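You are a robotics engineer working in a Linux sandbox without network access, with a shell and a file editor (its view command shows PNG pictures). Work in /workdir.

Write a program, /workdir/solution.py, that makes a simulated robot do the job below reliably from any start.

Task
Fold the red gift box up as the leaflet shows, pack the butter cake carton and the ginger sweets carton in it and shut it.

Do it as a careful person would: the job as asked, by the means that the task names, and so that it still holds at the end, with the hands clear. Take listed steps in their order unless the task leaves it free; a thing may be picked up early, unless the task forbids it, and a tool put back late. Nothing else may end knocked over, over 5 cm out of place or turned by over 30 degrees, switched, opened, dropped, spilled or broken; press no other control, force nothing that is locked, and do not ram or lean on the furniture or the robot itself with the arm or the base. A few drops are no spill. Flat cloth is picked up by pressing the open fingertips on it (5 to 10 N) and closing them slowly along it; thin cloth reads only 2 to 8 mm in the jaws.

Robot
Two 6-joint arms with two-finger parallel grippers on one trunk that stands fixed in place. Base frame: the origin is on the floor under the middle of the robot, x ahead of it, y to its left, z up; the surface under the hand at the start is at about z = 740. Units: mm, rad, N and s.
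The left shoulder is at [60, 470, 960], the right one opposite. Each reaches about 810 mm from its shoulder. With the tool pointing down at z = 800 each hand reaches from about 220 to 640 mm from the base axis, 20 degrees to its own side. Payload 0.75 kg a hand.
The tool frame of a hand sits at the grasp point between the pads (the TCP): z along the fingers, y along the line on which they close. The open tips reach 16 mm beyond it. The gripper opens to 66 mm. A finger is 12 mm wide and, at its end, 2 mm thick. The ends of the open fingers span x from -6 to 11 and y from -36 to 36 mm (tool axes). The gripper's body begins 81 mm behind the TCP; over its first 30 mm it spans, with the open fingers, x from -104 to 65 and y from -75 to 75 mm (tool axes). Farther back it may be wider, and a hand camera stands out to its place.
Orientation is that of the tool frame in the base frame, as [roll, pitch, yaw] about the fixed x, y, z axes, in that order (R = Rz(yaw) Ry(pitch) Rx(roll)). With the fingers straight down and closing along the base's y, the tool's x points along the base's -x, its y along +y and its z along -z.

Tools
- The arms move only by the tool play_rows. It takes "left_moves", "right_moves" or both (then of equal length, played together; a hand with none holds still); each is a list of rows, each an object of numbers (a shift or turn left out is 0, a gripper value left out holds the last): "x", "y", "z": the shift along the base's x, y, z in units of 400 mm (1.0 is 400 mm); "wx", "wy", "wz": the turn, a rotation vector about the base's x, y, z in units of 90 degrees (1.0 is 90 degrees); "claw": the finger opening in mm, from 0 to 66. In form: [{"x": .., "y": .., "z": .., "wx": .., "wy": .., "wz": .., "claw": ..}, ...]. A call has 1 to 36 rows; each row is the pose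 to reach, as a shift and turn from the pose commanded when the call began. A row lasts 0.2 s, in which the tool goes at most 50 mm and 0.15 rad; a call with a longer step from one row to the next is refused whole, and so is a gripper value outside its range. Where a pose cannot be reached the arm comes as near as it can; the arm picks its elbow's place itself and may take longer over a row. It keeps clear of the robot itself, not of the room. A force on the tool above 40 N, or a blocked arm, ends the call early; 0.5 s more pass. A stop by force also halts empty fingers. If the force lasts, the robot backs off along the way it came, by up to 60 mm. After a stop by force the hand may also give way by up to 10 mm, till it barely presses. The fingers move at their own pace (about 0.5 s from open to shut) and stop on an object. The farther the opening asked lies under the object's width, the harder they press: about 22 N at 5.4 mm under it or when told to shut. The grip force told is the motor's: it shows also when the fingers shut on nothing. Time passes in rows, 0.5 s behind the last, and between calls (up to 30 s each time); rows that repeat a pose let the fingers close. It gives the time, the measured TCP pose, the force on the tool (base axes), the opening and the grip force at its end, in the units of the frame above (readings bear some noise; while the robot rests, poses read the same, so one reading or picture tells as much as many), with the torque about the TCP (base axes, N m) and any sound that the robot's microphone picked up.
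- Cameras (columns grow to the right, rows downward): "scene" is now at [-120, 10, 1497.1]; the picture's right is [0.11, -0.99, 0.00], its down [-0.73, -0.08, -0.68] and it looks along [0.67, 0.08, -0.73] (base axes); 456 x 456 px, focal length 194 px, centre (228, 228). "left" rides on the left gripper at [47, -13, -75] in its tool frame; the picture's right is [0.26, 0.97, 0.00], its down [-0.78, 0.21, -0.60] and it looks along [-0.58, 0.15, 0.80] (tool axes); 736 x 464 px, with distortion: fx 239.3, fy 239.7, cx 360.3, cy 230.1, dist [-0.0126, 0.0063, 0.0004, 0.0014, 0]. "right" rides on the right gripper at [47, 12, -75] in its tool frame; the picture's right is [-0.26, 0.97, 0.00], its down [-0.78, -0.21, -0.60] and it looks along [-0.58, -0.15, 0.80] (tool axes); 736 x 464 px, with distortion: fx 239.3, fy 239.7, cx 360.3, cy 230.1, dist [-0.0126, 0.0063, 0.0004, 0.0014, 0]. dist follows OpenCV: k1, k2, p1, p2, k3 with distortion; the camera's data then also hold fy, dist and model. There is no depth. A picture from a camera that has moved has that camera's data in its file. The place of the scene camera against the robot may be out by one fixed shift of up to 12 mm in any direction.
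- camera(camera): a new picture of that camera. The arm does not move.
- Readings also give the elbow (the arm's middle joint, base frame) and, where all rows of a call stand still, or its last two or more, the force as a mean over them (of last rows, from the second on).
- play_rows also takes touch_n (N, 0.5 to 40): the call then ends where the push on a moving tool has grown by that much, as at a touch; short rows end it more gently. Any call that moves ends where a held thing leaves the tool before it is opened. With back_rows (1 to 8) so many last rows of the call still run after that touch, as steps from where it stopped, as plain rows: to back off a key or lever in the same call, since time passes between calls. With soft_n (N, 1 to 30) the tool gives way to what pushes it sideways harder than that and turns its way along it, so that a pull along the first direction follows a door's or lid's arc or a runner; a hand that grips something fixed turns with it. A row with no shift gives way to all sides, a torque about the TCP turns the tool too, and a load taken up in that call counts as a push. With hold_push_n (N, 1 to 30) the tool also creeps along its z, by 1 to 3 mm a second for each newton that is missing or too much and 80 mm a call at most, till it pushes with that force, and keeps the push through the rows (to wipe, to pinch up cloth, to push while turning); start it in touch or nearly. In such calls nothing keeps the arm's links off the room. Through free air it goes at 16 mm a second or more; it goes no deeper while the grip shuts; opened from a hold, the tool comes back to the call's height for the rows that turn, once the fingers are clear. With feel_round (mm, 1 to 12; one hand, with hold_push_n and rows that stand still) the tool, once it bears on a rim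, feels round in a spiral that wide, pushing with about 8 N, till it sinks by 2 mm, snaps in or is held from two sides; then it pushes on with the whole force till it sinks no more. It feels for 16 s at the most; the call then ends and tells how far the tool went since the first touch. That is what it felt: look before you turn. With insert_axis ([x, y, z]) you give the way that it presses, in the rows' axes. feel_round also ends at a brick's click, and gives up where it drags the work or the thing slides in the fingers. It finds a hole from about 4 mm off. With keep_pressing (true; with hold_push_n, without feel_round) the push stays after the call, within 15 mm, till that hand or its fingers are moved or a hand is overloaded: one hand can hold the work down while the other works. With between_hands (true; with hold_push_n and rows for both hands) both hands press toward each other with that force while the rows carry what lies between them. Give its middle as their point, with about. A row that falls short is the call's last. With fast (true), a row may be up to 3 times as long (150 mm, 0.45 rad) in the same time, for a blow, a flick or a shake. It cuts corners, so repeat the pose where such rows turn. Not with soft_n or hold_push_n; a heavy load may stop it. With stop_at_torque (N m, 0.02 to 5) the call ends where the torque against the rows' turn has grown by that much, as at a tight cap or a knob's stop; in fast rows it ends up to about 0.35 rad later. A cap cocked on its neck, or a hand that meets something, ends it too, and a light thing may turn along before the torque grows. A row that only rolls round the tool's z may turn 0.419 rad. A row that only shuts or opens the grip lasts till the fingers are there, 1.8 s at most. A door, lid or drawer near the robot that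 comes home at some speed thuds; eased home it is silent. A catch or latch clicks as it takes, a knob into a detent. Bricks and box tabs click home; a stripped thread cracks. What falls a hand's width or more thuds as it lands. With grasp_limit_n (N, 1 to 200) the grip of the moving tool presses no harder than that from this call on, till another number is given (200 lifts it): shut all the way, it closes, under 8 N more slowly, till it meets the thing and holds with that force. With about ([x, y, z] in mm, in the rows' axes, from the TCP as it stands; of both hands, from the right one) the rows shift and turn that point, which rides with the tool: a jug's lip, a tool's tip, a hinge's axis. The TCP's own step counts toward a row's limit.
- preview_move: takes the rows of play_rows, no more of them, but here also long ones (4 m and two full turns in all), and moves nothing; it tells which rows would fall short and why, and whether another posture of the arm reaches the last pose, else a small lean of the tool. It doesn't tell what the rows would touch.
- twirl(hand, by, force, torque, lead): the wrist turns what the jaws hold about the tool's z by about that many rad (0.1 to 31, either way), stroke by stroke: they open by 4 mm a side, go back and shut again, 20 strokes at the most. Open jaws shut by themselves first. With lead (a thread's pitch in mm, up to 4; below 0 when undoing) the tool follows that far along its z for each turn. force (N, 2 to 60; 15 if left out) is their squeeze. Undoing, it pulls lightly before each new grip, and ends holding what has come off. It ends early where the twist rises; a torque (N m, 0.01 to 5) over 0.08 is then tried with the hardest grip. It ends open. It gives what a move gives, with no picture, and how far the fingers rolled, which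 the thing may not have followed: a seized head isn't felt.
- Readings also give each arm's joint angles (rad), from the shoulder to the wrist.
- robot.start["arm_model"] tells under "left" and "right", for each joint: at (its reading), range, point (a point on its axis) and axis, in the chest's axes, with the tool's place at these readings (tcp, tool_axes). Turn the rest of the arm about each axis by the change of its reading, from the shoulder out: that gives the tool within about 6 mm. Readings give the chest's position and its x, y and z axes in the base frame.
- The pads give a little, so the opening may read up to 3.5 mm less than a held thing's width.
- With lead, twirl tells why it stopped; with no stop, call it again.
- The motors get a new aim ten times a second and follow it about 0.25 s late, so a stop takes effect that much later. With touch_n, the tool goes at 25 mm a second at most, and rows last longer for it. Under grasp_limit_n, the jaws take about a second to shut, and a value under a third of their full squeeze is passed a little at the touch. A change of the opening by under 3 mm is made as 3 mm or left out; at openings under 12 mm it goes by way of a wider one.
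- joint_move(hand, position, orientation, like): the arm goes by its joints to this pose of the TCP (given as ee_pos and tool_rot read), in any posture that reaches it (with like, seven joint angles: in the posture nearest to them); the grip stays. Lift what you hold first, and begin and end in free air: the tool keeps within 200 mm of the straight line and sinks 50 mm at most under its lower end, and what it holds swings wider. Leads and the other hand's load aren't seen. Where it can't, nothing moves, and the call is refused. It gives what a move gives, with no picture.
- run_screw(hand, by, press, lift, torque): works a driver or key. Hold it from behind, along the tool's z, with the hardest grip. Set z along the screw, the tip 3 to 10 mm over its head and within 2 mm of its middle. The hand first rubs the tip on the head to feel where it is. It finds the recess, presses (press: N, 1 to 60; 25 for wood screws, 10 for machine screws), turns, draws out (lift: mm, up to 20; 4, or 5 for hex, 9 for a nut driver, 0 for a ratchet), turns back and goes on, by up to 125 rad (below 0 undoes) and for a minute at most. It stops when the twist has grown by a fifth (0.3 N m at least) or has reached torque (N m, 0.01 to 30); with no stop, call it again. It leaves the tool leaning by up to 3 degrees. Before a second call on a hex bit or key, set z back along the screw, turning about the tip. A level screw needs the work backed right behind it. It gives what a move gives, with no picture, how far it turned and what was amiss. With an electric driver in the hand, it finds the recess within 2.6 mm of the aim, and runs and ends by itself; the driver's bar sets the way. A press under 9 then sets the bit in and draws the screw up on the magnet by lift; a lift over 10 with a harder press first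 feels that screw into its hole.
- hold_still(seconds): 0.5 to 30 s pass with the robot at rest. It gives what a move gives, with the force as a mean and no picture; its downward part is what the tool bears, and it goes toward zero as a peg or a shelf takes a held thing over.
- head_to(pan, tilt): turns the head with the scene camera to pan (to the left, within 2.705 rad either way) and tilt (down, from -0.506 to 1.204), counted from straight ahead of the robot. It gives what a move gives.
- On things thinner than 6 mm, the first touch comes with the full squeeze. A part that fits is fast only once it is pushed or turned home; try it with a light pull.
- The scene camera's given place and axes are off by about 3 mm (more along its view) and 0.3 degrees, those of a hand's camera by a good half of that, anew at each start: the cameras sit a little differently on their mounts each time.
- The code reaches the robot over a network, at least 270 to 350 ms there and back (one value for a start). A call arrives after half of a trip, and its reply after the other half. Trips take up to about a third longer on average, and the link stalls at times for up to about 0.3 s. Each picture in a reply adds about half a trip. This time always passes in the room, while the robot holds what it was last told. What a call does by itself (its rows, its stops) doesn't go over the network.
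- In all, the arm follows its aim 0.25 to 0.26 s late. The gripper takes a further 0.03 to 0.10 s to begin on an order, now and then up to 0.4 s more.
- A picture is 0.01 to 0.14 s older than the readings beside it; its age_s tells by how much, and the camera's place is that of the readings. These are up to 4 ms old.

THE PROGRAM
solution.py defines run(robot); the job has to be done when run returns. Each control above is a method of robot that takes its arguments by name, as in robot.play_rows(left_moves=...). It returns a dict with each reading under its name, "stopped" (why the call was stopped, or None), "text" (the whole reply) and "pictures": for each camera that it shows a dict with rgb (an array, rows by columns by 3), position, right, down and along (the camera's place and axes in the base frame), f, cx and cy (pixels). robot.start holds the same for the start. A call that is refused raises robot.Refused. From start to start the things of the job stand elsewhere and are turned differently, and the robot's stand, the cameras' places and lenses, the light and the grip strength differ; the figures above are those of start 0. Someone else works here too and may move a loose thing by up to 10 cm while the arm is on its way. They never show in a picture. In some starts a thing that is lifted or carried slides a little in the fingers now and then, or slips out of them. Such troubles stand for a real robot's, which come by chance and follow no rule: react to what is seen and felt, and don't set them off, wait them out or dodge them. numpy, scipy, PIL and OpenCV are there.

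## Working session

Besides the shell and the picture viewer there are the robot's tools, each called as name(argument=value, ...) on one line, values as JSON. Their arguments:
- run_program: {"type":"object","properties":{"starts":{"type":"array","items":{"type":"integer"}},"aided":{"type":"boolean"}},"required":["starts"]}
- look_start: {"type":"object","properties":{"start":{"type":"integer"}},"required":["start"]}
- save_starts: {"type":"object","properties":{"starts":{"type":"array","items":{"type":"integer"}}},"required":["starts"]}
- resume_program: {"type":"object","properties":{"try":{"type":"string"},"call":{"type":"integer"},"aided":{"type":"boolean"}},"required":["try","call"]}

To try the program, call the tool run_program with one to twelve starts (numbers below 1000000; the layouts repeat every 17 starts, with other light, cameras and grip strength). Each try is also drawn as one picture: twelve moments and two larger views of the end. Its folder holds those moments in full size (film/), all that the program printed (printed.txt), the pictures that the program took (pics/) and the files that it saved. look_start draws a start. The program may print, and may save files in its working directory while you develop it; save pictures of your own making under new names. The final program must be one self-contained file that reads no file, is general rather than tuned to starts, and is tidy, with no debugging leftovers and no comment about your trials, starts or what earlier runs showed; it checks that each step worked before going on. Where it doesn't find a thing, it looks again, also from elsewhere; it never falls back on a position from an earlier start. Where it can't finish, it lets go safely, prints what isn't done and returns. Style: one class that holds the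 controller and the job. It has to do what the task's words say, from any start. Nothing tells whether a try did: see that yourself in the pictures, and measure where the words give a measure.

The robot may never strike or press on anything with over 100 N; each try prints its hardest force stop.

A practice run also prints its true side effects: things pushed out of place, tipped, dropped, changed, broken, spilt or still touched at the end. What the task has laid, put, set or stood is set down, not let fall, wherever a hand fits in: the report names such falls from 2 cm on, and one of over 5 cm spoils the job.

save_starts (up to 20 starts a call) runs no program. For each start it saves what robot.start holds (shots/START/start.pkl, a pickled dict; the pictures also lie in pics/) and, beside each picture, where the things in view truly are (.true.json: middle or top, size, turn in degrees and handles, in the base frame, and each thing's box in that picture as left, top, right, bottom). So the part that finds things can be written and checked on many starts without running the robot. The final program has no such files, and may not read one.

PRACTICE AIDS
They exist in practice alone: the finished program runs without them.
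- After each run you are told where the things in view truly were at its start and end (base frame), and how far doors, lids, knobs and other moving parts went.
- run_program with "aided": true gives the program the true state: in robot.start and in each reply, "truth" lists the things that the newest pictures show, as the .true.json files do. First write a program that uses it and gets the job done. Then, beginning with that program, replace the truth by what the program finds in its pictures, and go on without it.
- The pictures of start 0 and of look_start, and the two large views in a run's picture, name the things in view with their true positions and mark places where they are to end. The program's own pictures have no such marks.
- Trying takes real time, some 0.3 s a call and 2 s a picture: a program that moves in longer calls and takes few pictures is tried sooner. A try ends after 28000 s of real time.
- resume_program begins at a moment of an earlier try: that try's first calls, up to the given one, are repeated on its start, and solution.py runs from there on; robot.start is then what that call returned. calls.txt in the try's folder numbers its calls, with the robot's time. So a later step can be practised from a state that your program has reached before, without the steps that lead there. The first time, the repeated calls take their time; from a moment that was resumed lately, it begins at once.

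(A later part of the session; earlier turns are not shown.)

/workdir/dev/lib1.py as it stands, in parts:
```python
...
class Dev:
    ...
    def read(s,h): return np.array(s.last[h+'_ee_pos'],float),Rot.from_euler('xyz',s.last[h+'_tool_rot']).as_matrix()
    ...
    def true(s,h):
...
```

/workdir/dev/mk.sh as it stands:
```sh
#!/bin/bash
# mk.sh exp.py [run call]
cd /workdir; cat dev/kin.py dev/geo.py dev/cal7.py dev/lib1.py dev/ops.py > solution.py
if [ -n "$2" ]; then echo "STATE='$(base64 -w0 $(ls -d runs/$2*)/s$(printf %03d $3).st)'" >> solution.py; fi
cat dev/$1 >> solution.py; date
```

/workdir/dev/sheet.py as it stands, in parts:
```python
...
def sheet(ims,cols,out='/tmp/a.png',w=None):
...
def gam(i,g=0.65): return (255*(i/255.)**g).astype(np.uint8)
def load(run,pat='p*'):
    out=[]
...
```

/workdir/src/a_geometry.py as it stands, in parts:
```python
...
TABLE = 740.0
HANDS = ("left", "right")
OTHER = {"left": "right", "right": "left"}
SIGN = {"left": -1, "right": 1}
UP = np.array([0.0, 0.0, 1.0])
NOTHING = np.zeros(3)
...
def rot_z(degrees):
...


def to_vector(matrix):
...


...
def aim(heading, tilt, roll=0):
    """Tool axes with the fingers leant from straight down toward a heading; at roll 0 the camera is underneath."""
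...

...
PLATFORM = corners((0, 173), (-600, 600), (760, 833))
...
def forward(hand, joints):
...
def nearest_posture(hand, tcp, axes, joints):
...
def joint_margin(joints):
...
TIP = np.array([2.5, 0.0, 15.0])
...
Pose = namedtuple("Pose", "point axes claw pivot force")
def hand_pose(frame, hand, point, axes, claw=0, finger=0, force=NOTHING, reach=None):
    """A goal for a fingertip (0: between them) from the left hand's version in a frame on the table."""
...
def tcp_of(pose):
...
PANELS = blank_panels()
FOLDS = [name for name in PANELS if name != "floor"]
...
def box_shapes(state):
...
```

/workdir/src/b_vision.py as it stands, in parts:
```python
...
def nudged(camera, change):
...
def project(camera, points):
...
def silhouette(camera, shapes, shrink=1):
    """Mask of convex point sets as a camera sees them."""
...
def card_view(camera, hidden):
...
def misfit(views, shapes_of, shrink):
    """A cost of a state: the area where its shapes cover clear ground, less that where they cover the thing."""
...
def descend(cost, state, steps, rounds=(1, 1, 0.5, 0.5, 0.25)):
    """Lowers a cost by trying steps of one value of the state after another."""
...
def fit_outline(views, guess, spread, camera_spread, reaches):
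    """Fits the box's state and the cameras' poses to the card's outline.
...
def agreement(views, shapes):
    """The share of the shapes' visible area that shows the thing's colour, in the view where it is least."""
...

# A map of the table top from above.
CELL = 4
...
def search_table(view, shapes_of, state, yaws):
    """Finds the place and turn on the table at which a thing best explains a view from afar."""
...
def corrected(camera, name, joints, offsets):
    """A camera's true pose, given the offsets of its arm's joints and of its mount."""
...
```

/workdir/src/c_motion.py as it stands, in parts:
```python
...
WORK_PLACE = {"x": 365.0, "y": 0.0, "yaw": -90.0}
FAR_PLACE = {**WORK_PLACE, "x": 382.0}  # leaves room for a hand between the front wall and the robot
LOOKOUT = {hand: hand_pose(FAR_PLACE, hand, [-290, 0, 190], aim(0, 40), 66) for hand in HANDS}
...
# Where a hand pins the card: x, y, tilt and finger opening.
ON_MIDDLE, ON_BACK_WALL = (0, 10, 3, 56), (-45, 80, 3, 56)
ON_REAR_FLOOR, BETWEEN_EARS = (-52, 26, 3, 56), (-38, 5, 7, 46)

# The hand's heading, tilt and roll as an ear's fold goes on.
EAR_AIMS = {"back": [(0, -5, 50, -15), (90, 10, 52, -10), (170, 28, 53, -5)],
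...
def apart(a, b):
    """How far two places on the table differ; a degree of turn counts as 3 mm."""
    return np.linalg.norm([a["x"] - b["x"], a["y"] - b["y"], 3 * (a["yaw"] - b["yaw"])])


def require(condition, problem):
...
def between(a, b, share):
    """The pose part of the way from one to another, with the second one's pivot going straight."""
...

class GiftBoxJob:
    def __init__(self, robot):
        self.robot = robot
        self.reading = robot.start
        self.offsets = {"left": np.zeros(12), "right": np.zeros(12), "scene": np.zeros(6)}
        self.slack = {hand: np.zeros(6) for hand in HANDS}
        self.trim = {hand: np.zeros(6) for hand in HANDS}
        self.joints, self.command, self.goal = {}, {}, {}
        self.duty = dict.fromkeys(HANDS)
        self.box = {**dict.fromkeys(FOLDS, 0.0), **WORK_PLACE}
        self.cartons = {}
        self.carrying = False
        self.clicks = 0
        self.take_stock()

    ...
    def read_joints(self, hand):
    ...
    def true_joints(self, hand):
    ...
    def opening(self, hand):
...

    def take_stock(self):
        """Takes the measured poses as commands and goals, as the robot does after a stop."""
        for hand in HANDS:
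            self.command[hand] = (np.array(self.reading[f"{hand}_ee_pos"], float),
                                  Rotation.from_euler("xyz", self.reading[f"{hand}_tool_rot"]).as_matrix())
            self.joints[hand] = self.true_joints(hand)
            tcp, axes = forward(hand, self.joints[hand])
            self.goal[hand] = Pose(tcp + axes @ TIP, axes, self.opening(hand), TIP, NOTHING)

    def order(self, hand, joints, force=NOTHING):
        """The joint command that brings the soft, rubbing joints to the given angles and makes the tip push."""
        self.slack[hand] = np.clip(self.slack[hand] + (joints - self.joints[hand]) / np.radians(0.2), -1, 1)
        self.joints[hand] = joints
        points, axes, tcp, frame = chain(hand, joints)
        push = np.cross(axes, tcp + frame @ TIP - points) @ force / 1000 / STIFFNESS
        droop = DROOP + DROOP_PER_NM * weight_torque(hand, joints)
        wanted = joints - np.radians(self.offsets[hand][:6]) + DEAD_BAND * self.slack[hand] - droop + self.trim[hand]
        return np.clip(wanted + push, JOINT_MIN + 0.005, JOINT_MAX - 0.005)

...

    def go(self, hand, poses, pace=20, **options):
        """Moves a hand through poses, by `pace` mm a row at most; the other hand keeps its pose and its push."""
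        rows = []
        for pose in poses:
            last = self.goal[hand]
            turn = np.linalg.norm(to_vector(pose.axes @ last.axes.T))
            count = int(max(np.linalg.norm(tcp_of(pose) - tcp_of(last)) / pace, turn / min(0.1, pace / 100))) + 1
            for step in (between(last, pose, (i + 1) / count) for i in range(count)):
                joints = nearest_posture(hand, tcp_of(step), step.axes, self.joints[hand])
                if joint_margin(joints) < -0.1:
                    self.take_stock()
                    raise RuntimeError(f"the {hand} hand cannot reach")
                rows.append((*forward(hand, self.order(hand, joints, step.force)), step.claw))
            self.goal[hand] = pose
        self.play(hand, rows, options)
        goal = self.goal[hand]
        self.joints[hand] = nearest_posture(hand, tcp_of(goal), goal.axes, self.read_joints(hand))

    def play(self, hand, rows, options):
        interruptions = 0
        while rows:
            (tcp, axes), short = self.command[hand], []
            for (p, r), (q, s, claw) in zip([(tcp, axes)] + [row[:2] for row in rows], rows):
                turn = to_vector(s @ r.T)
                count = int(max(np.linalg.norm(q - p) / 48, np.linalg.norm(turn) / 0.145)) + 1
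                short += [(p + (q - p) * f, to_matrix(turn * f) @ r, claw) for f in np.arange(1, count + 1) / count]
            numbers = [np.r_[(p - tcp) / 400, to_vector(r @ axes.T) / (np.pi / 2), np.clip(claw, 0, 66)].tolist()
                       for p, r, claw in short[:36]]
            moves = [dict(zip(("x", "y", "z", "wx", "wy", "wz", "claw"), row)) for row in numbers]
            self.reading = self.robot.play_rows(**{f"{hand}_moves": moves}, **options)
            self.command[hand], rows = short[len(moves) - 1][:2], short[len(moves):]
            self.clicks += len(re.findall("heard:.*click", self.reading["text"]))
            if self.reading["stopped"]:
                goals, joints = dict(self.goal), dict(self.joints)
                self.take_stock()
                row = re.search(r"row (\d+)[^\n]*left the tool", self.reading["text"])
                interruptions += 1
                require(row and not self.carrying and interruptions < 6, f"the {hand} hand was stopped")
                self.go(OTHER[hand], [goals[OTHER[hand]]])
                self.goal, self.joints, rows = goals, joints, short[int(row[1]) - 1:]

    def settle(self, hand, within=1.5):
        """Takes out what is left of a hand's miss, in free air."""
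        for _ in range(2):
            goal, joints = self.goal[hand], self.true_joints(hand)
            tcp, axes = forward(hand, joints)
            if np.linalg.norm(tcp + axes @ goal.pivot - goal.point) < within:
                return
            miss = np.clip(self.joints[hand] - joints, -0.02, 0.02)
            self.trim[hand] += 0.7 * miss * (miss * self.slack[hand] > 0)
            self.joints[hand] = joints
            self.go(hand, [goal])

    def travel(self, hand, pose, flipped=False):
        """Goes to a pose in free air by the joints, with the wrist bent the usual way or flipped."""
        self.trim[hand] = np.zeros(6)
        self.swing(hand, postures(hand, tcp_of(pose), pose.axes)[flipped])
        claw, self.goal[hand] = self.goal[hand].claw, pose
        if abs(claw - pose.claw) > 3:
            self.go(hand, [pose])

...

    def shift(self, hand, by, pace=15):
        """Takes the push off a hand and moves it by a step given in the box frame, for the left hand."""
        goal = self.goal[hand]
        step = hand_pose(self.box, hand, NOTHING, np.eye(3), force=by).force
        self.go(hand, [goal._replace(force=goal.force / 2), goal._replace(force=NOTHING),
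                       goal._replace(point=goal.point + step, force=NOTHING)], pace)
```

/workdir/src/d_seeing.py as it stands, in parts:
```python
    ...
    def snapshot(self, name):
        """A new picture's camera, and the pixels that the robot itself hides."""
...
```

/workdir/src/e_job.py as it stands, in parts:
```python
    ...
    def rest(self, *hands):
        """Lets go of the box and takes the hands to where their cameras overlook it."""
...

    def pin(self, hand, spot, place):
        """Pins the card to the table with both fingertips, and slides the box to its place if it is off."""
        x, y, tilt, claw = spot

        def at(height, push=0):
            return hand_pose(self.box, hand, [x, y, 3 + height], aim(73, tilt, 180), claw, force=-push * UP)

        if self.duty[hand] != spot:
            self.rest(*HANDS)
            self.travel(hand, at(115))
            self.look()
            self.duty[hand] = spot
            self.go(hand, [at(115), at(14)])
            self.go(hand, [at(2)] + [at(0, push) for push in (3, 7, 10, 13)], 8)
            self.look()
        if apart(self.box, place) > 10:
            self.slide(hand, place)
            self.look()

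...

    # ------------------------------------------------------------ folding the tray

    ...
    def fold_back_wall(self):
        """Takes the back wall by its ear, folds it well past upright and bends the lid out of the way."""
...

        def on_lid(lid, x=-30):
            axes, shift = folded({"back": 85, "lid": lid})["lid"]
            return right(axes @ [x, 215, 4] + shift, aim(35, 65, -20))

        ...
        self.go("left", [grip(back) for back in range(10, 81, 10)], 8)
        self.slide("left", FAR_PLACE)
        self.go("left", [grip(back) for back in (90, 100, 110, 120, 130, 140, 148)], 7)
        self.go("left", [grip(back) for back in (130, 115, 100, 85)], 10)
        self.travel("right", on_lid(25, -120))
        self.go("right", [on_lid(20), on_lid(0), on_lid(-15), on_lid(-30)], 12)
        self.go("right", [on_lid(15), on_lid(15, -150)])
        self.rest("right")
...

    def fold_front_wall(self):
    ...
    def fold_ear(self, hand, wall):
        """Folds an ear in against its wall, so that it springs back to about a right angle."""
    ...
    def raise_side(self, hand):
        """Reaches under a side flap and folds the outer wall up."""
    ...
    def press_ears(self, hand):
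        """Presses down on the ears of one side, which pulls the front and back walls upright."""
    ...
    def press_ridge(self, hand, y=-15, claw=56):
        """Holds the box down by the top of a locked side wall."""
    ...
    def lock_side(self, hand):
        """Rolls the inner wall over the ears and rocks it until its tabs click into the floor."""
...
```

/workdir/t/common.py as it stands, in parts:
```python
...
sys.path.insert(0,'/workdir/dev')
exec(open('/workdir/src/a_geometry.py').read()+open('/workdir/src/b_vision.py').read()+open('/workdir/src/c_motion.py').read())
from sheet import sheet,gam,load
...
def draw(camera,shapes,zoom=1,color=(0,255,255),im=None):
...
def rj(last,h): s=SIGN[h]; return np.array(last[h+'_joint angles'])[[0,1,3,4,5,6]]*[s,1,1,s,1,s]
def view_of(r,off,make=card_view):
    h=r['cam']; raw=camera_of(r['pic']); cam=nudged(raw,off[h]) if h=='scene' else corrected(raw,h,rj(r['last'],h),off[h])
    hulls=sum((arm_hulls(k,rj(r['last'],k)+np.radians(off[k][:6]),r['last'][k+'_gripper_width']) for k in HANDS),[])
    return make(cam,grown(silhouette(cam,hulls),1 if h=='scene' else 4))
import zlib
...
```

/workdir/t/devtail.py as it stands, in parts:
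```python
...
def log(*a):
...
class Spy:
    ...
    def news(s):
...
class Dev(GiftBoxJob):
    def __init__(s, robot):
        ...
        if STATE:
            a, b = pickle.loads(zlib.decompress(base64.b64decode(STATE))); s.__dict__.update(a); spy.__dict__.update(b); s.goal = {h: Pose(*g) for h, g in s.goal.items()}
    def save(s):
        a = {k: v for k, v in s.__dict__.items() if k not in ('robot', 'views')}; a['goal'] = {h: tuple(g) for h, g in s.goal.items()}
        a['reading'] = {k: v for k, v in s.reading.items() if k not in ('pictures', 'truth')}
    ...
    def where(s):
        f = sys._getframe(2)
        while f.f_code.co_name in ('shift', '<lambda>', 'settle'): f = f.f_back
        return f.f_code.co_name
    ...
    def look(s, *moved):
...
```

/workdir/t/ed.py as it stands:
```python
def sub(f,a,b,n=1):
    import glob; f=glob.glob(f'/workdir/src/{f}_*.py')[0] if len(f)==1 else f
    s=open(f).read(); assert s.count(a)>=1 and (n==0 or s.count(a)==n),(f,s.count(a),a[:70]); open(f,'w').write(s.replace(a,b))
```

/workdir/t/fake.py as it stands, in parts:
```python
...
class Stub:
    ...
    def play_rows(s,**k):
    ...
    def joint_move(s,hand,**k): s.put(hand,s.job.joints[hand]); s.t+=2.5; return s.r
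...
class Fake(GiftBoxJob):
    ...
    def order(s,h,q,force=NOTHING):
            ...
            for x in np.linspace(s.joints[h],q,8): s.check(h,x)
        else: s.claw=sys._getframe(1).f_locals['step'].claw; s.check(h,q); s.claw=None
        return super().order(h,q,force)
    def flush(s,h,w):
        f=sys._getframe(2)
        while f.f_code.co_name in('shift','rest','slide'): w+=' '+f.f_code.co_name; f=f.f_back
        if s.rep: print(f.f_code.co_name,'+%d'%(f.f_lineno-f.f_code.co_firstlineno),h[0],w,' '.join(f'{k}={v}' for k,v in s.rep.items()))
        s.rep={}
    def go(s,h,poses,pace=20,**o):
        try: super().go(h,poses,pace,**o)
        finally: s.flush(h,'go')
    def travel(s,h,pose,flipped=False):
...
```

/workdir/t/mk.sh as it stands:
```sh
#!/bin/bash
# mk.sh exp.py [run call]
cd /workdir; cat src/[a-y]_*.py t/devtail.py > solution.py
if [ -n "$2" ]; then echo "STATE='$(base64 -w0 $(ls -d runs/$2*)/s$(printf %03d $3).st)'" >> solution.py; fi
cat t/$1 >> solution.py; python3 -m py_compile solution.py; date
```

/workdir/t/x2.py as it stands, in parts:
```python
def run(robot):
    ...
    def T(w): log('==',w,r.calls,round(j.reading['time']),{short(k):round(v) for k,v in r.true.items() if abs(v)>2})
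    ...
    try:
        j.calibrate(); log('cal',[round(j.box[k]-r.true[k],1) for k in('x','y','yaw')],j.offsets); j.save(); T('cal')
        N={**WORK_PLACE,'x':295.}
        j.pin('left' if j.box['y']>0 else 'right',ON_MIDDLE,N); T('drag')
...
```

```bash
cd /workdir/t; python3 - <<'E'
from ed import sub
s=open('/workdir/src/c_motion.py').read()
a=s.index('    def go(self'); b=s.index('    def settle(self')
s=s[:a]+'''    def go(self, hand, poses, pace=20, **options):
        """Moves a hand through poses, by `pace` mm a row at most; the other hand keeps its pose and its push."""
        self.move([{hand: pose} for pose in poses], pace, **options)

    def move(self, targets, pace, **options):
        def command(hand, pose):
            joints = nearest_posture(hand, tcp_of(pose), pose.axes, self.joints[hand])
            require(joint_margin(joints) > -0.1, f"the {hand} hand cannot reach")
            return tool_pose(hand, self.order(hand, joints, pose.force), pose.claw)

        steps = in_steps(self.goal, targets, pace, min(0.1, pace / 100))
        self.play([{hand: command(hand, pose) for hand, pose in step.items()} for step in steps], options)
        self.goal.update(targets[-1])

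    def play(self, commands, options):
        """Sends commands as rows; goes on where a call only ended because card slid from between the fingers."""
        def row(hand, pose):
            start = self.command[hand]
            numbers = np.r_[(pose.point - start.point) / 400, to_vector(pose.axes @ start.axes.T) / (np.pi / 2),
                            np.clip(pose.claw, 0, 66)]
            return dict(zip(("x", "y", "z", "wx", "wy", "wz", "claw"), numbers.tolist()))

        interruptions = 0
        while commands:
            steps = in_steps(self.command, commands, 48, 0.145)
            batch, commands = steps[:36], steps[36:]
            moves = {f"{hand}_moves": [row(hand, step[hand]) for step in batch] for hand in batch[0]}
            self.reading = self.robot.play_rows(**moves, **options)
            self.command.update(batch[-1])
            self.clicks += len(re.findall("heard:.*click", self.reading["text"]))
            if self.reading["stopped"]:
                slip = re.search(r"row (\\d+)[^\\n]*left the tool", self.reading["text"])
                interruptions += 1
                commands = [{**self.command, **step} for step in steps[int(slip[1]) - 1:]] if slip else []
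                self.command = self.read_poses()
                require(slip and not self.carrying and interruptions < 6, f"a move was stopped: {self.reading['stopped']}")

'''+s[b:]
a=s.index('    def take_stock(self'); b=s.index('    def order(self')
s=s[:a]+'''    def read_poses(self):
        return {hand: Pose(np.array(self.reading[f"{hand}_ee_pos"], float),
                           Rotation.from_euler("xyz", self.reading[f"{hand}_tool_rot"]).as_matrix(),
                           self.opening(hand), NOTHING, NOTHING) for hand in HANDS}

    def take_stock(self):
        """Makes the hands' goals the places where they are."""
        for hand in HANDS:
            self.joints[hand] = self.true_joints(hand)
            tcp, axes = forward(hand, self.joints[hand])
            self.goal[hand] = Pose(tcp + axes @ TIP, axes, self.opening(hand), TIP, NOTHING)

'''+s[b:]
s=s.replace("self.joints, self.command, self.goal = {}, {}, {}","self.joints, self.goal, self.command = {}, {}, self.read_poses()")
a=s.index('        tcp, axes = forward(hand, joints)\n        try:'); b=s.index('    def shift(self')
s=s[:a]+'''        command = tool_pose(hand, joints, self.command[hand].claw)
        try:
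            self.reading = self.robot.joint_move(
                hand=hand, position=command.point.tolist(),
                orientation=Rotation.from_matrix(command.axes).as_euler("xyz").tolist(),
                like=np.insert(joints * [sign, 1, 1, sign, 1, sign], 2, 0).tolist())
            self.command = self.read_poses() if self.reading["stopped"] else {**self.command, hand: command}
        except self.robot.Refused:
            start = self.read_joints(hand)
            way = np.linspace(start, joints, int(np.abs(joints - start).max() / 0.08) + 2)
            self.play([{hand: tool_pose(hand, step, command.claw)} for step in way], {})
        require(not self.reading["stopped"] and np.abs(self.read_joints(hand) - joints)[[0, 1, 2, 4]].max() < 0.2,
                f"the {hand} arm did not get through")

'''+s[b:]
s=s.replace('''class GiftBoxJob:''','''def in_steps(start, targets, length, angle):
    """Cuts the hands' ways through target poses into steps of no more than a length and an angle (rad)."""
    steps = []
    for target in targets:
        count = 1 + int(max(max(np.linalg.norm(tcp_of(pose) - tcp_of(start[hand])) / length,
                                np.linalg.norm(to_vector(pose.axes @ start[hand].axes.T)) / angle)
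                            for hand, pose in target.items()))
        steps += [{hand: between(start[hand], pose, (i + 1) / count) for hand, pose in target.items()}
                  for i in range(count)]
        start = target
    return steps


def tool_pose(hand, joints, claw):
    return Pose(*forward(hand, joints), claw, NOTHING, NOTHING)


class GiftBoxJob:''')
s=s.replace("ON_MIDDLE, ON_BACK_WALL = (0, 10, 3, 56)","ON_SIDE_WALL, ON_BACK_WALL = (-125, 0, 3, 46)")
s=s.replace('''    """How far two places on the table differ; a degree of turn counts as 3 mm."""
    return np.linalg.norm([a["x"] - b["x"], a["y"] - b["y"], 3 * (a["yaw"] - b["yaw"])])''','''    return np.hypot(a["x"] - b["x"], a["y"] - b["y"])''')
s=s.replace('''FAR_PLACE = {''','''NEAR_PLACE = {**WORK_PLACE, "x": 292.0}  # leaves room for the flat lid
FAR_PLACE = {''')
open('/workdir/src/c_motion.py','w').write(s)

s=open('/workdir/src/e_job.py').read()
a=s.index('    def pin(self'); b=s.index('    # ------------------------------------------------------------ folding the tray')
s=s[:a]+'''    def pin(self, hand, spot):
        """Pins the card to the table with the fingertips."""
        x, y, tilt, claw = spot

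        def at(height, push=0):
            return hand_pose(self.box, hand, [x, y, 3 + height], aim(73, tilt, 180), claw, force=-push * UP)

        if self.duty[hand] != spot:
            self.travel(hand, at(115))
            self.look()
            self.duty[hand] = spot
            self.go(hand, [at(115), at(14)])
        self.go(hand, [at(2)] + [at(0, push) for push in (3, 7, 10, 13)], 8)

    def hold(self, hand, spot, place):
        """Has one hand pin the box at a place on the table, sliding it there if need be."""
        if self.duty[hand] != spot:
            self.rest(*HANDS)
            self.pin(hand, spot)
        for _ in range(3):
            distance = apart(self.box, place)
            if distance > 7:
                beyond = 1 + DRAG_LAG / distance
                self.slide([hand], {key: self.box[key] + beyond * (place[key] - self.box[key]) for key in "xy"})
                self.shift(hand, 14 * UP)
                self.look()
                self.pin(hand, spot)
        self.look()

    def slide(self, hands, place):
        """Moves hands that hold the box so that it comes to a place on the table."""
        start, goals = dict(self.box), dict(self.goal)
        self.box.update(place)

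        def carried(pose, share):
            x, y, yaw = (share * (self.box[key] - start[key]) for key in ("x", "y", "yaw"))
            middle = np.array([start["x"], start["y"], 0])
            return pose._replace(point=rot_z(yaw) @ (pose.point - middle) + middle + [x, y, 0],
                                 axes=rot_z(yaw) @ pose.axes)

        self.move([{hand: carried(goals[hand], share) for hand in hands} for share in (0.25, 0.5, 0.75, 1)], 6)

    def square_blank(self):
        """Draws the flat blank to the middle with one hand and turns it square with both."""
        first = "left" if self.box["y"] > 0 else "right"
        room = min(shape[:, 0].min() for shape in box_shapes(self.box)) - PLATFORM[:, 0].max()
        self.hold(first, ON_SIDE_WALL, {"x": self.box["x"] - max(room, 0), "y": 0})
        self.pin(OTHER[first], ON_SIDE_WALL)
        for _ in range(3):
            if abs(self.box["yaw"] - NEAR_PLACE["yaw"]) > 2:
                self.slide(HANDS, NEAR_PLACE)
                self.look()
        self.rest(*HANDS)

'''+s[b:]
s=s.replace('self.slide("left", FAR_PLACE)','self.slide(["left"], FAR_PLACE)').replace("def on_lid(lid, x=-30)","def on_lid(lid, x=74)").replace("on_lid(25, -120)","on_lid(25, -60)").replace("on_lid(15, -150)","on_lid(25, -150)")
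open('/workdir/src/e_job.py','w').write(s)
sub('c','''# The hand's heading''','''DRAG_LAG = 6  # the soft arm falls this short when it drags the box

# The hand's heading''')
sub('c','''46)

DRAG''','''46)
DRAG''')
s=open('devtail.py').read()
a=s.index('    def go(s'); b=s.index('    def travel(s')
s=s[:a]+'''    def move(s, targets, pace, **o):
        w = s.where()
        try: super().move(targets, pace, **o)
        finally:
          for hand, g in targets[-1].items():
            p, R = forward(hand, s.true_joints(hand)); B = rot_z(s.box['yaw']) * [-SIGN[hand], 1, 1]; t = p + R @ g.pivot
            i = lambda v: ','.join(f'{x:.0f}'.replace('-0', '0') for x in v); n = s.robot.news()
            if n or w not in ('travel', 'rest', 'pin', 'hold'): log(s.robot.calls, w, hand[0].upper(), i((t - [s.box['x'], s.box['y'], TABLE]) @ B), 'e' + i((t - g.point) @ B), 'F' + i(np.array(s.reading[hand + '_contact_force']) @ B), f'c{s.opening(hand):.0f}', '|', n)
        s.save()
'''+s[b:]
s=s.replace("('shift', '<lambda>', 'settle')","('go', 'shift', '<lambda>', 'settle')")
s=s.replace("s.goal = {h: Pose(*g) for h, g in s.goal.items()}","s.goal, s.command = ({h: LOOKOUT[h] if g is None else Pose(*g) for h, g in d.items()} for d in (s.goal, s.command))")
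s=s.replace("a['goal'] = {h: tuple(g) for h, g in s.goal.items()}","a['goal'], a['command'] = ({h: None if g is LOOKOUT[h] else tuple(g) for h, g in d.items()} for d in (s.goal, s.command))")
open('devtail.py','w').write(s)
sub('/workdir/t/fake.py',"f_locals['step']","f_locals['pose']"); sub('/workdir/t/fake.py',"""    def go(s,h,poses,pace=20,**o):
        try: super().go(h,poses,pace,**o)
        finally: s.flush(h,'go')""","""    def move(s,t,pace,**o):
        try: super().move(t,pace,**o)
        finally: s.flush(list(t[0])[0],'')"""); sub('/workdir/t/fake.py',"in('shift',","in('go','shift',")
for f in('f1.py','x2.py'): sub('/workdir/t/'+f,'j.pin(','j.hold(',0)
sub('/workdir/t/x2.py',"j.hold('left' if j.box['y']>0 else 'right',ON_MIDDLE,N)","j.square_blank(); j.look()"); sub('/workdir/t/x2.py',"N={**WORK_PLACE,'x':295.}","N=NEAR_PLACE")
sub('/workdir/t/x2.py',"[round(j.box[k]-r.true[k],1) for k in('x','y','yaw')],j.offsets","np.array([j.box[k]-r.true[k] for k in('x','y','yaw')]),*j.offsets.values()")
E
cat > f2.py <<'E'
from fake import *
import json
for n in range(17):
    t=[t for t in json.load(open(f'/workdir/shots/{n}/pics/000_scene.true.json'))['things'] if t['name']=='red gift box'][0]
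    j=Fake(); j.box.update(x=t['centre'][0],y=t['centre'][1],yaw=t['yaw']); j.rest(*HANDS); print(n,end=' '); j.square_blank()
E
python3 f2.py | cut -c1-200;  python3 f1.py | grep -v "lock_side.*inner\|leaflet" | cut -c1-200; ./mk.sh x2.py
```

```text
0 1 pin +8 r travel margin6=-5
pin +11 r  go margin6=-5
pin +12 r  go margin6=-5
square_blank +8 l  slide margin6=-3
2 3 pin +8 l travel margin6=1
pin +11 l  go margin6=1
pin +12 l  go margin6=1
hold +9 l  slide margin6=2
4 pin +8 l travel margin6=-4
pin +11 l  go margin6=-4
pin +12 l  go margin6=-4
square_blank +8 l  slide margin6=-6
[-47.  49.  51.  -0.  81.  88.]
[ -79.   29.   91.   46.   61. -103.]
[-70.  52.  68.  75.  76. 139.]
[-34.  38.  83. -75.  76. -61.]
[  8.  -3. 153. -86.  69.  28.]
[ 47.  49.  51.   0.  81. -88.]
[ 79.  29.  91. -46.  61. 103.]
[  70.   52.   68.  -75.   76. -139.]
[34. 38. 83. 75. 76. 61.]
[ -8.  -3. 153.  86.  69. -28.]
fold_back_wall +26 r  go margin4=-4
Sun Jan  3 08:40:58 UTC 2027Traceback (most recent call last):
  File "/workdir/t/f2.py", line 5, in <module>
    j=Fake(); j.box.update(x=t['centre'][0],y=t['centre'][1],yaw=t['yaw']); j.rest(*HANDS); print(n,end=' '); j.square_blank()
                                                                                                              ~~~~~~~~~~~~~~^^
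  File "<string>", line 826, in square_blank
  File "<string>", line 816, in slide
  File "/workdir/t/fake.py", line 63, in move
    try: super().move(t,pace,**o)
         ~~~~~~~~~~~~^^^^^^^^^^^^
  File "<string>", line 627, in move
  File "<string>", line 623, in command
  File "<string>", line 536, in require
RuntimeError: the left hand cannot reach
Traceback (most recent call last):
  File "/workdir/t/f1.py", line 8, in <module>
    j.fold_back_wall(); U(back=70,lid=-10,left_back_ear=0); j.rest('left')
    ~~~~~~~~~~~~~~~~^^
  File "<string>", line 879, in fold_back_wall
  File "<string>", line 618, in go
  File "/workdir/t/fake.py", line 63, in move
    try: super().move(t,pace,**o)
         ~~~~~~~~~~~~^^^^^^^^^^^^
  File "<string>", line 627, in move
  File "<string>", line 623, in command
  File "<string>", line 536, in require
RuntimeError: the right hand cannot reach
```

```bash
cd /workdir/t; python3 - <<'E'
from ed import sub
sub('c','(-125, 0, 3, 46), (-45, 80, 3, 56)','(-125, 0, 0, 3, 56), (-45, 80, 73, 3, 56)'); sub('c','(-52, 26, 3, 56), (-38, 5, 7, 46)','(-52, 26, 73, 3, 56), (-38, 5, 73, 7, 46)'); sub('c','x, y, tilt and','x, y, heading, tilt and')
sub('e','x, y, tilt, claw = spot','x, y, heading, tilt, claw = spot'); sub('e','aim(73, tilt, 180)','aim(heading, tilt, 180)')
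sub('e','aim(35, 65, -20))','aim(35, 50, -20))')
E
python3 f2.py | cut -c1-200;  python3 f1.py | grep -v "lock_side.*inner\|leaflet\|^\[" | cut -c1-200; ./mk.sh x2.py
```

```text
0 hold +9 r  slide margin6=5
hold +10 r  go shift margin6=4
pin +12 r  go margin6=5
1 pin +8 l travel margin6=-1
pin +11 l  go margin6=-1
pin +12 l  go margin6=-1
hold +9 l  slide margin6=-5
fold_back_wall +26 r  go sing=4
fold_back_wall +27 r  go sing=5
flick +14 l  go margin6=5
flick +15 l  go margin6=5
fold_ear +11 l  go rail/platform=9
fold_ear +11 r  go rail/platform=9
<module> +14 r  go shift rest rail/right wing=1
549.1
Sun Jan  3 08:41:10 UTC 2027Traceback (most recent call last):
  File "/workdir/t/f2.py", line 5, in <module>
    j=Fake(); j.box.update(x=t['centre'][0],y=t['centre'][1],yaw=t['yaw']); j.rest(*HANDS); print(n,end=' '); j.square_blank()
                                                                                                              ~~~~~~~~~~~~~~^^
  File "<string>", line 822, in square_blank
  File "<string>", line 799, in hold
  File "<string>", line 816, in slide
  File "/workdir/t/fake.py", line 63, in move
    try: super().move(t,pace,**o)
         ~~~~~~~~~~~~^^^^^^^^^^^^
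  File "<string>", line 627, in move
  File "<string>", line 623, in command
  File "<string>", line 536, in require
RuntimeError: the left hand cannot reach
```

```bash
cd /workdir/t; python3 - <<'E'
from ed import sub
sub('c','(-125, 0, 0, 3, 56)','(-125, 0, -110, 3, 56)')
sub('e','aim(35, 50, -20))','aim(70, 55))'); sub('e',"on_lid(25, -60)","on_lid(35, 0)"); sub('e',"on_lid(15), on_lid(25, -150)","on_lid(15), on_lid(40, 0)")
E
python3 f2.py | cut -c1-200;  python3 f1.py | grep -v "lock_side.*inner\|leaflet\|^\[" | cut -c1-200; ./mk.sh x2.py
```

```text
0 1 2 3 4 5 6 7 8 9 10 11 12 13 14 15 16 
flick +14 l  go margin6=5
flick +15 l  go margin6=5
fold_ear +11 l  go rail/platform=9
fold_ear +11 r  go rail/platform=9
<module> +14 r  go shift rest rail/right wing=1
556.7
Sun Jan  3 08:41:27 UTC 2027
```

```bash
cd /workdir/t; python3 - <<'E'
from ed import sub
sub('/workdir/t/common.py',"cam=nudged(raw,off[h]) if h=='scene' else corrected(raw,h,rj(r['last'],h),off[h])","cam=corrected(raw,h,{k:rj(r['last'],k) for k in HANDS},off[h])")
sub('/workdir/t/common.py',"silhouette(cam,hulls)","silhouette(cam,hulls+[PLATFORM]*(h=='scene'))")
open('common.py','a').write('''def looks(run,pat='p*'):
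    G=[]
    for r in load(run,pat):
        if not r['offsets']['left'].any(): continue
        r['n']=int(r['file'][1:4])
        if G and G[-1][-1]['n']==r['n']-1 and r['cam']!='scene': G[-1].append(r)
        else: G.append([r])
    return G
def short(k): return k[0].upper() if ' ' not in k and k in PANELS else k if ' ' not in k else ''.join(w[0] for w in k.split())
def shot(v,shapes):
    c=v.camera; z=1 if 'dist' in c.lens else 4; im=gam(c.lens['rgb']); u=~v.thing&~v.clear; im[u]=im[u]//2+np.uint8([0,0,80]); im=draw(c,shapes,z,im=cv2.resize(im,None,fx=z,fy=z))
    if z>1: x,y=(project(c,np.array([400,0,780]))*z).astype(int); im=im[y-232:y+232,x-368:x+368]
    return im
''')
E
python3 - <<'E'
from common import *
G=looks('066_start0'); print([(g[0]['n'],len(g)) for g in G])
g=[g for g in G if g[0]['n']==111][0]; st={k:v for k,v in g[0]['true'].items() if k!='tilt'}
sheet([shot(view_of(r,r['offsets']),box_shapes(st)) for r in g],2,w=640)
E
```

```text
[(44, 2), (48, 2), (51, 2), (59, 2), (63, 2), (66, 2), (75, 2), (111, 3), (117, 2), (121, 2), (124, 2)]
```

View /tmp/a.png

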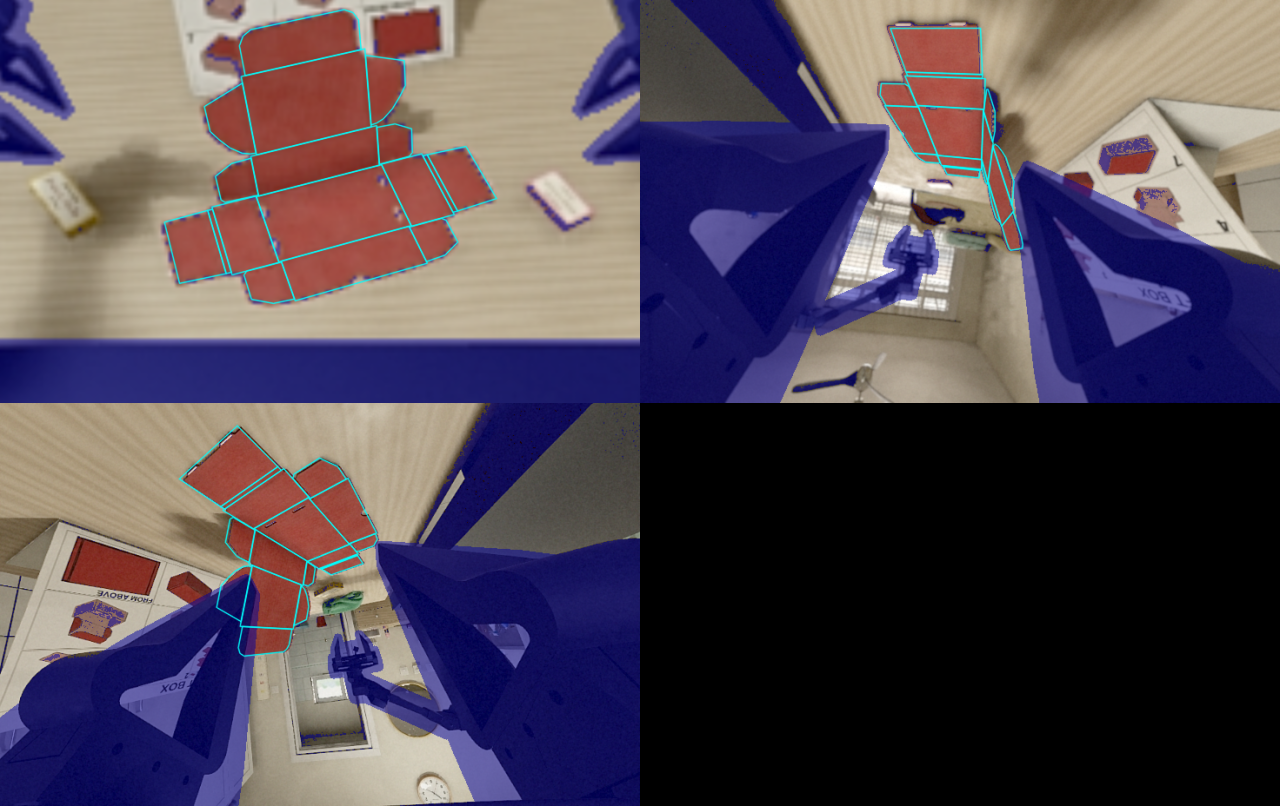

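```bash
cd /workdir/t; python3 - <<'E'
from ed import sub
sub('b','''# A map of the table''','''def fit_box(views, guess, moved):
    """The box's state near a guess, and how well the views agree with it; the folds in `moved` may be far off."""
    state = descend(misfit(views, box_shapes, 2), guess, {"x": 5, "y": 5, "yaw": 2, **dict.fromkeys(moved, 14)})
    spread = {"x": 8, "y": 8, "yaw": 4, **{name: 10 if name in moved else 3 for name in FOLDS}}
    state, cameras, _ = fit_outline(views, state, spread, (0.5, 0.1), (12, 8, 6, 4, 3))
    return state, agreement([view._replace(camera=camera) for view, camera in zip(views, cameras)], box_shapes(state))


# A map of the table''')
open('/workdir/src/d_seeing.py','a').write('''
    def look(self, *moved):
        """Updates the box's state from the head camera and those of the resting hands."""
        views = [card_view(*self.snapshot(name)) for name in ("scene", *filter(self.resting, HANDS))]
        state, fit = fit_box(views, self.box, moved)
        if fit < 0.95:
            found = search_table(views[0], box_shapes, self.box, self.box["yaw"] + np.arange(-48, 49, 6))
            state, fit = max((state, fit), fit_box(views, found, FOLDS), key=lambda result: result[1])
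        require(fit > 0.8, "the box is not to be made out")
        self.box.update(state)
''')
E
cat > t5.py <<'E'
from common import *
rng=np.random.default_rng(0)
for run in sys.argv[1:]:
  for g in looks(run):
    V=[view_of(r,r['offsets']) for r in g]; T={k:v for k,v in g[0]['true'].items() if k!='tilt'}; G=dict(g[0]['box'])
    moved=[k for k in FOLDS if abs(T[k]-G[k])>10]
    for k in moved: G[k]=T[k]+rng.uniform(-25,25)
    t=time.time(); S,a=fit_box(V,G,moved)
    print(g[0]['n'],len(g),'%.1fs %.3f'%(time.time()-t,a),np.array([S[k]-T[k] for k in('x','y','yaw')]),{short(k):round(S[k]-T[k]) for k in FOLDS if abs(S[k]-T[k])>2.5},*map(short,moved))
E
python3 t5.py 066_start0 066_start14
```

```text
44 2 0.1s 0.970 [-3.2  2.   0.6] {}
48 2 0.1s 0.960 [-2.9  2.1  0.6] {}
51 2 0.1s 0.973 [-3.5  3.  -0.1] {}
59 2 0.1s 0.980 [-3.7  3.  -0.1] {}
63 2 0.1s 0.976 [-3.6  3.  -0.1] {}
66 2 0.1s 0.983 [-3.5  2.6 -0.1] {}
75 2 0.1s 0.976 [-3.1  3.2 -0.1] {} lbe
111 3 0.2s 0.972 [-3.3  3.1  0.2] {} B lbe
117 2 0.1s 0.971 [-3.6  3.3  0.1] {}
121 2 0.1s 0.969 [-3.2  3.6  0.2] {}
124 2 0.1s 0.966 [-4.   3.5  0. ] {}
44 2 0.1s 0.985 [0.5 2.2 0. ] {}
48 2 0.1s 0.978 [0.7 1.3 0. ] {}
51 2 0.1s 0.981 [ 0.2  3.  -0.5] {}
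60 2 0.1s 0.986 [ 1.   1.5 -0.7] {}
64 2 0.1s 0.986 [ 1.2  1.7 -0.7] {}
67 2 0.1s 0.987 [1.  2.  0.1] {}
76 2 0.1s 0.988 [ 0.8  3.  -0.1] {} lbe
108 3 0.2s 0.981 [ 0.7 -0.  -0.7] {} B lbe
114 2 0.1s 0.981 [ 0.3  0.6 -0.8] {'rw': -3}
118 2 0.1s 0.980 [ 0.6  0.9 -0.7] {}
121 2 0.1s 0.980 [ 0.6  1.  -0.5] {'B': 3, 'L': -4, 'lw': -3, 'rw': -3}
```

```bash
cd /workdir/t; python3 - <<'E'
from ed import sub
s=open('/workdir/src/b_vision.py').read()
a=s.index('def fit_box('); b=s.index('# A map of the table')
s=s[:a]+'''def fit_box(views, guesses, moved):
    """The box's state near the best of some guesses, and how well the views agree; `moved` folds may be far off."""
    cost = misfit(views, box_shapes, 2)
    steps = {"x": 5, "y": 5, "yaw": 2, **dict.fromkeys(moved, 12)}
    state = min((descend(cost, guess, steps) for guess in guesses), key=cost)
    spread = {"x": 8, "y": 8, "yaw": 4, **{name: 10 if name in moved else 3 for name in FOLDS}}
    state, cameras, _ = fit_outline(views, state, spread, (0.5, 0.1), (12, 8, 6, 4, 3))
    return state, agreement([view._replace(camera=camera) for view, camera in zip(views, cameras)], box_shapes(state))


'''+s[b:]
open('/workdir/src/b_vision.py','w').write(s)
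s=open('/workdir/src/d_seeing.py').read()
s=s[:s.index('    def look(self')]+'''    def look(self, expected=()):
        """Updates the box's state from the head's and the resting hands' cameras, given the folds just made."""
        views = [card_view(*self.snapshot(name)) for name in ("scene", *filter(self.resting, HANDS))]
        guesses = [self.box, {**self.box, **expected}] if expected else [self.box]
        state, fit = fit_box(views, guesses, expected)
        if fit < 0.94:
            turns = self.box["yaw"] + np.arange(-48, 49, 6)
            state, fit = fit_box(views, [search_table(views[0], box_shapes, g, turns) for g in guesses], FOLDS)
        require(fit > 0.8, "the box is not to be made out")
        self.box.update(state)
'''
open('/workdir/src/d_seeing.py','w').write(s)
s=open('devtail.py').read()
s=s[:s.index('    def look(s')]+'''    TRUST = False
    def calibrate(s):
        super().calibrate(); s.bias = {k: s.box[k] - s.robot.true[k] for k in s.box}; log('cal', np.array([s.bias[k] for k in ('x', 'y', 'yaw')])); s.save()
    def look(s, expected=()):
        pickle.dump((dict(s.box), expected), open(f'l{s.robot.calls + 1:03d}.pkl', 'wb'))
        super().look(expected); T = s.robot.true
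        bad = {short(k): round(s.box[k] - T[k] - s.bias[k]) for k in s.box if abs(s.box[k] - T[k] - s.bias[k]) > (8 if k in FOLDS else 2.5)}
        if bad and T['x']: log(s.robot.calls, 'LOOK off', bad)
        if s.TRUST: s.box.update({k: float(T[k]) for k in FOLDS})
        s.save()
'''
open('devtail.py','w').write(s)
E
cat > x2.py <<'E'
def run(robot):
    j=Dev(robot); r=j.robot; j.TRUST=True
    def T(w): log('==',w,r.calls,round(j.reading['time']),' '.join(f'{short(k)}={v:.0f}' for k,v in r.true.items() if abs(v)>2))
    def flick(h,n,e,f,need=14):
        for i in range(3):
            j.flick(h,n,e,f*(1+.2*i)); j.rest(h); j.look({n:25}); T('flick '+n)
            if j.box[n]>=need: return
        raise RuntimeError('no lift')
    side=lambda h,*a:{f'{h} {n}':v for n,v in zip(('outer','top','inner'),a)}
    try:
        j.calibrate(); j.square_blank(); j.look(); T('drag')
        j.hold('right',ON_BACK_WALL,NEAR_PLACE); flick('left','left back ear',(-141.8,80),6)
        j.fold_back_wall(); j.rest('left'); j.look({'back':70,'lid':-8,'left back ear':-4}); T('back')
        j.hold('right',ON_REAR_FLOOR,FAR_PLACE); flick('left','front',(-40,-119.5),10); j.fold_front_wall(); j.rest('left'); j.look({'front':68}); T('front')
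        require(min(j.box['front'],j.box['back'])>55,'walls')
        for h,spot in(('left',ON_REAR_FLOOR),('right',BETWEEN_EARS)):
            for w in('back','front')[::SIGN[h]]: j.hold(OTHER[h],spot,FAR_PLACE if w=='front' else WORK_PLACE); j.fold_ear(h,w); j.rest(h); j.look({f'{h} {w} ear':88}); T('ear')
        for h in HANDS[::-1]:
            j.hold(OTHER[h],BETWEEN_EARS,WORK_PLACE); flick(h,h+' inner',(-223.4,0),10); j.raise_side(h); j.rest(h); j.look(side(h,45,2,23)); T('side')
        j.rest(*HANDS); j.look(); j.press_ears('right'); j.look({'front':88,'back':88}); T('press'); j.lock_side('left'); j.rest(*HANDS); j.look(side('left',90,83,97)); T('lock')
        require(j.box['left outer']>80,'lock')
        j.press_ridge('left'); j.look(); j.lock_side('right'); j.rest(*HANDS); j.look(side('right',90,83,97)); T('lock')
    except RuntimeError as e: log('FAIL',e)
E
./mk.sh x2.py
```

```text
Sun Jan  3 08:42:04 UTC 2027
```

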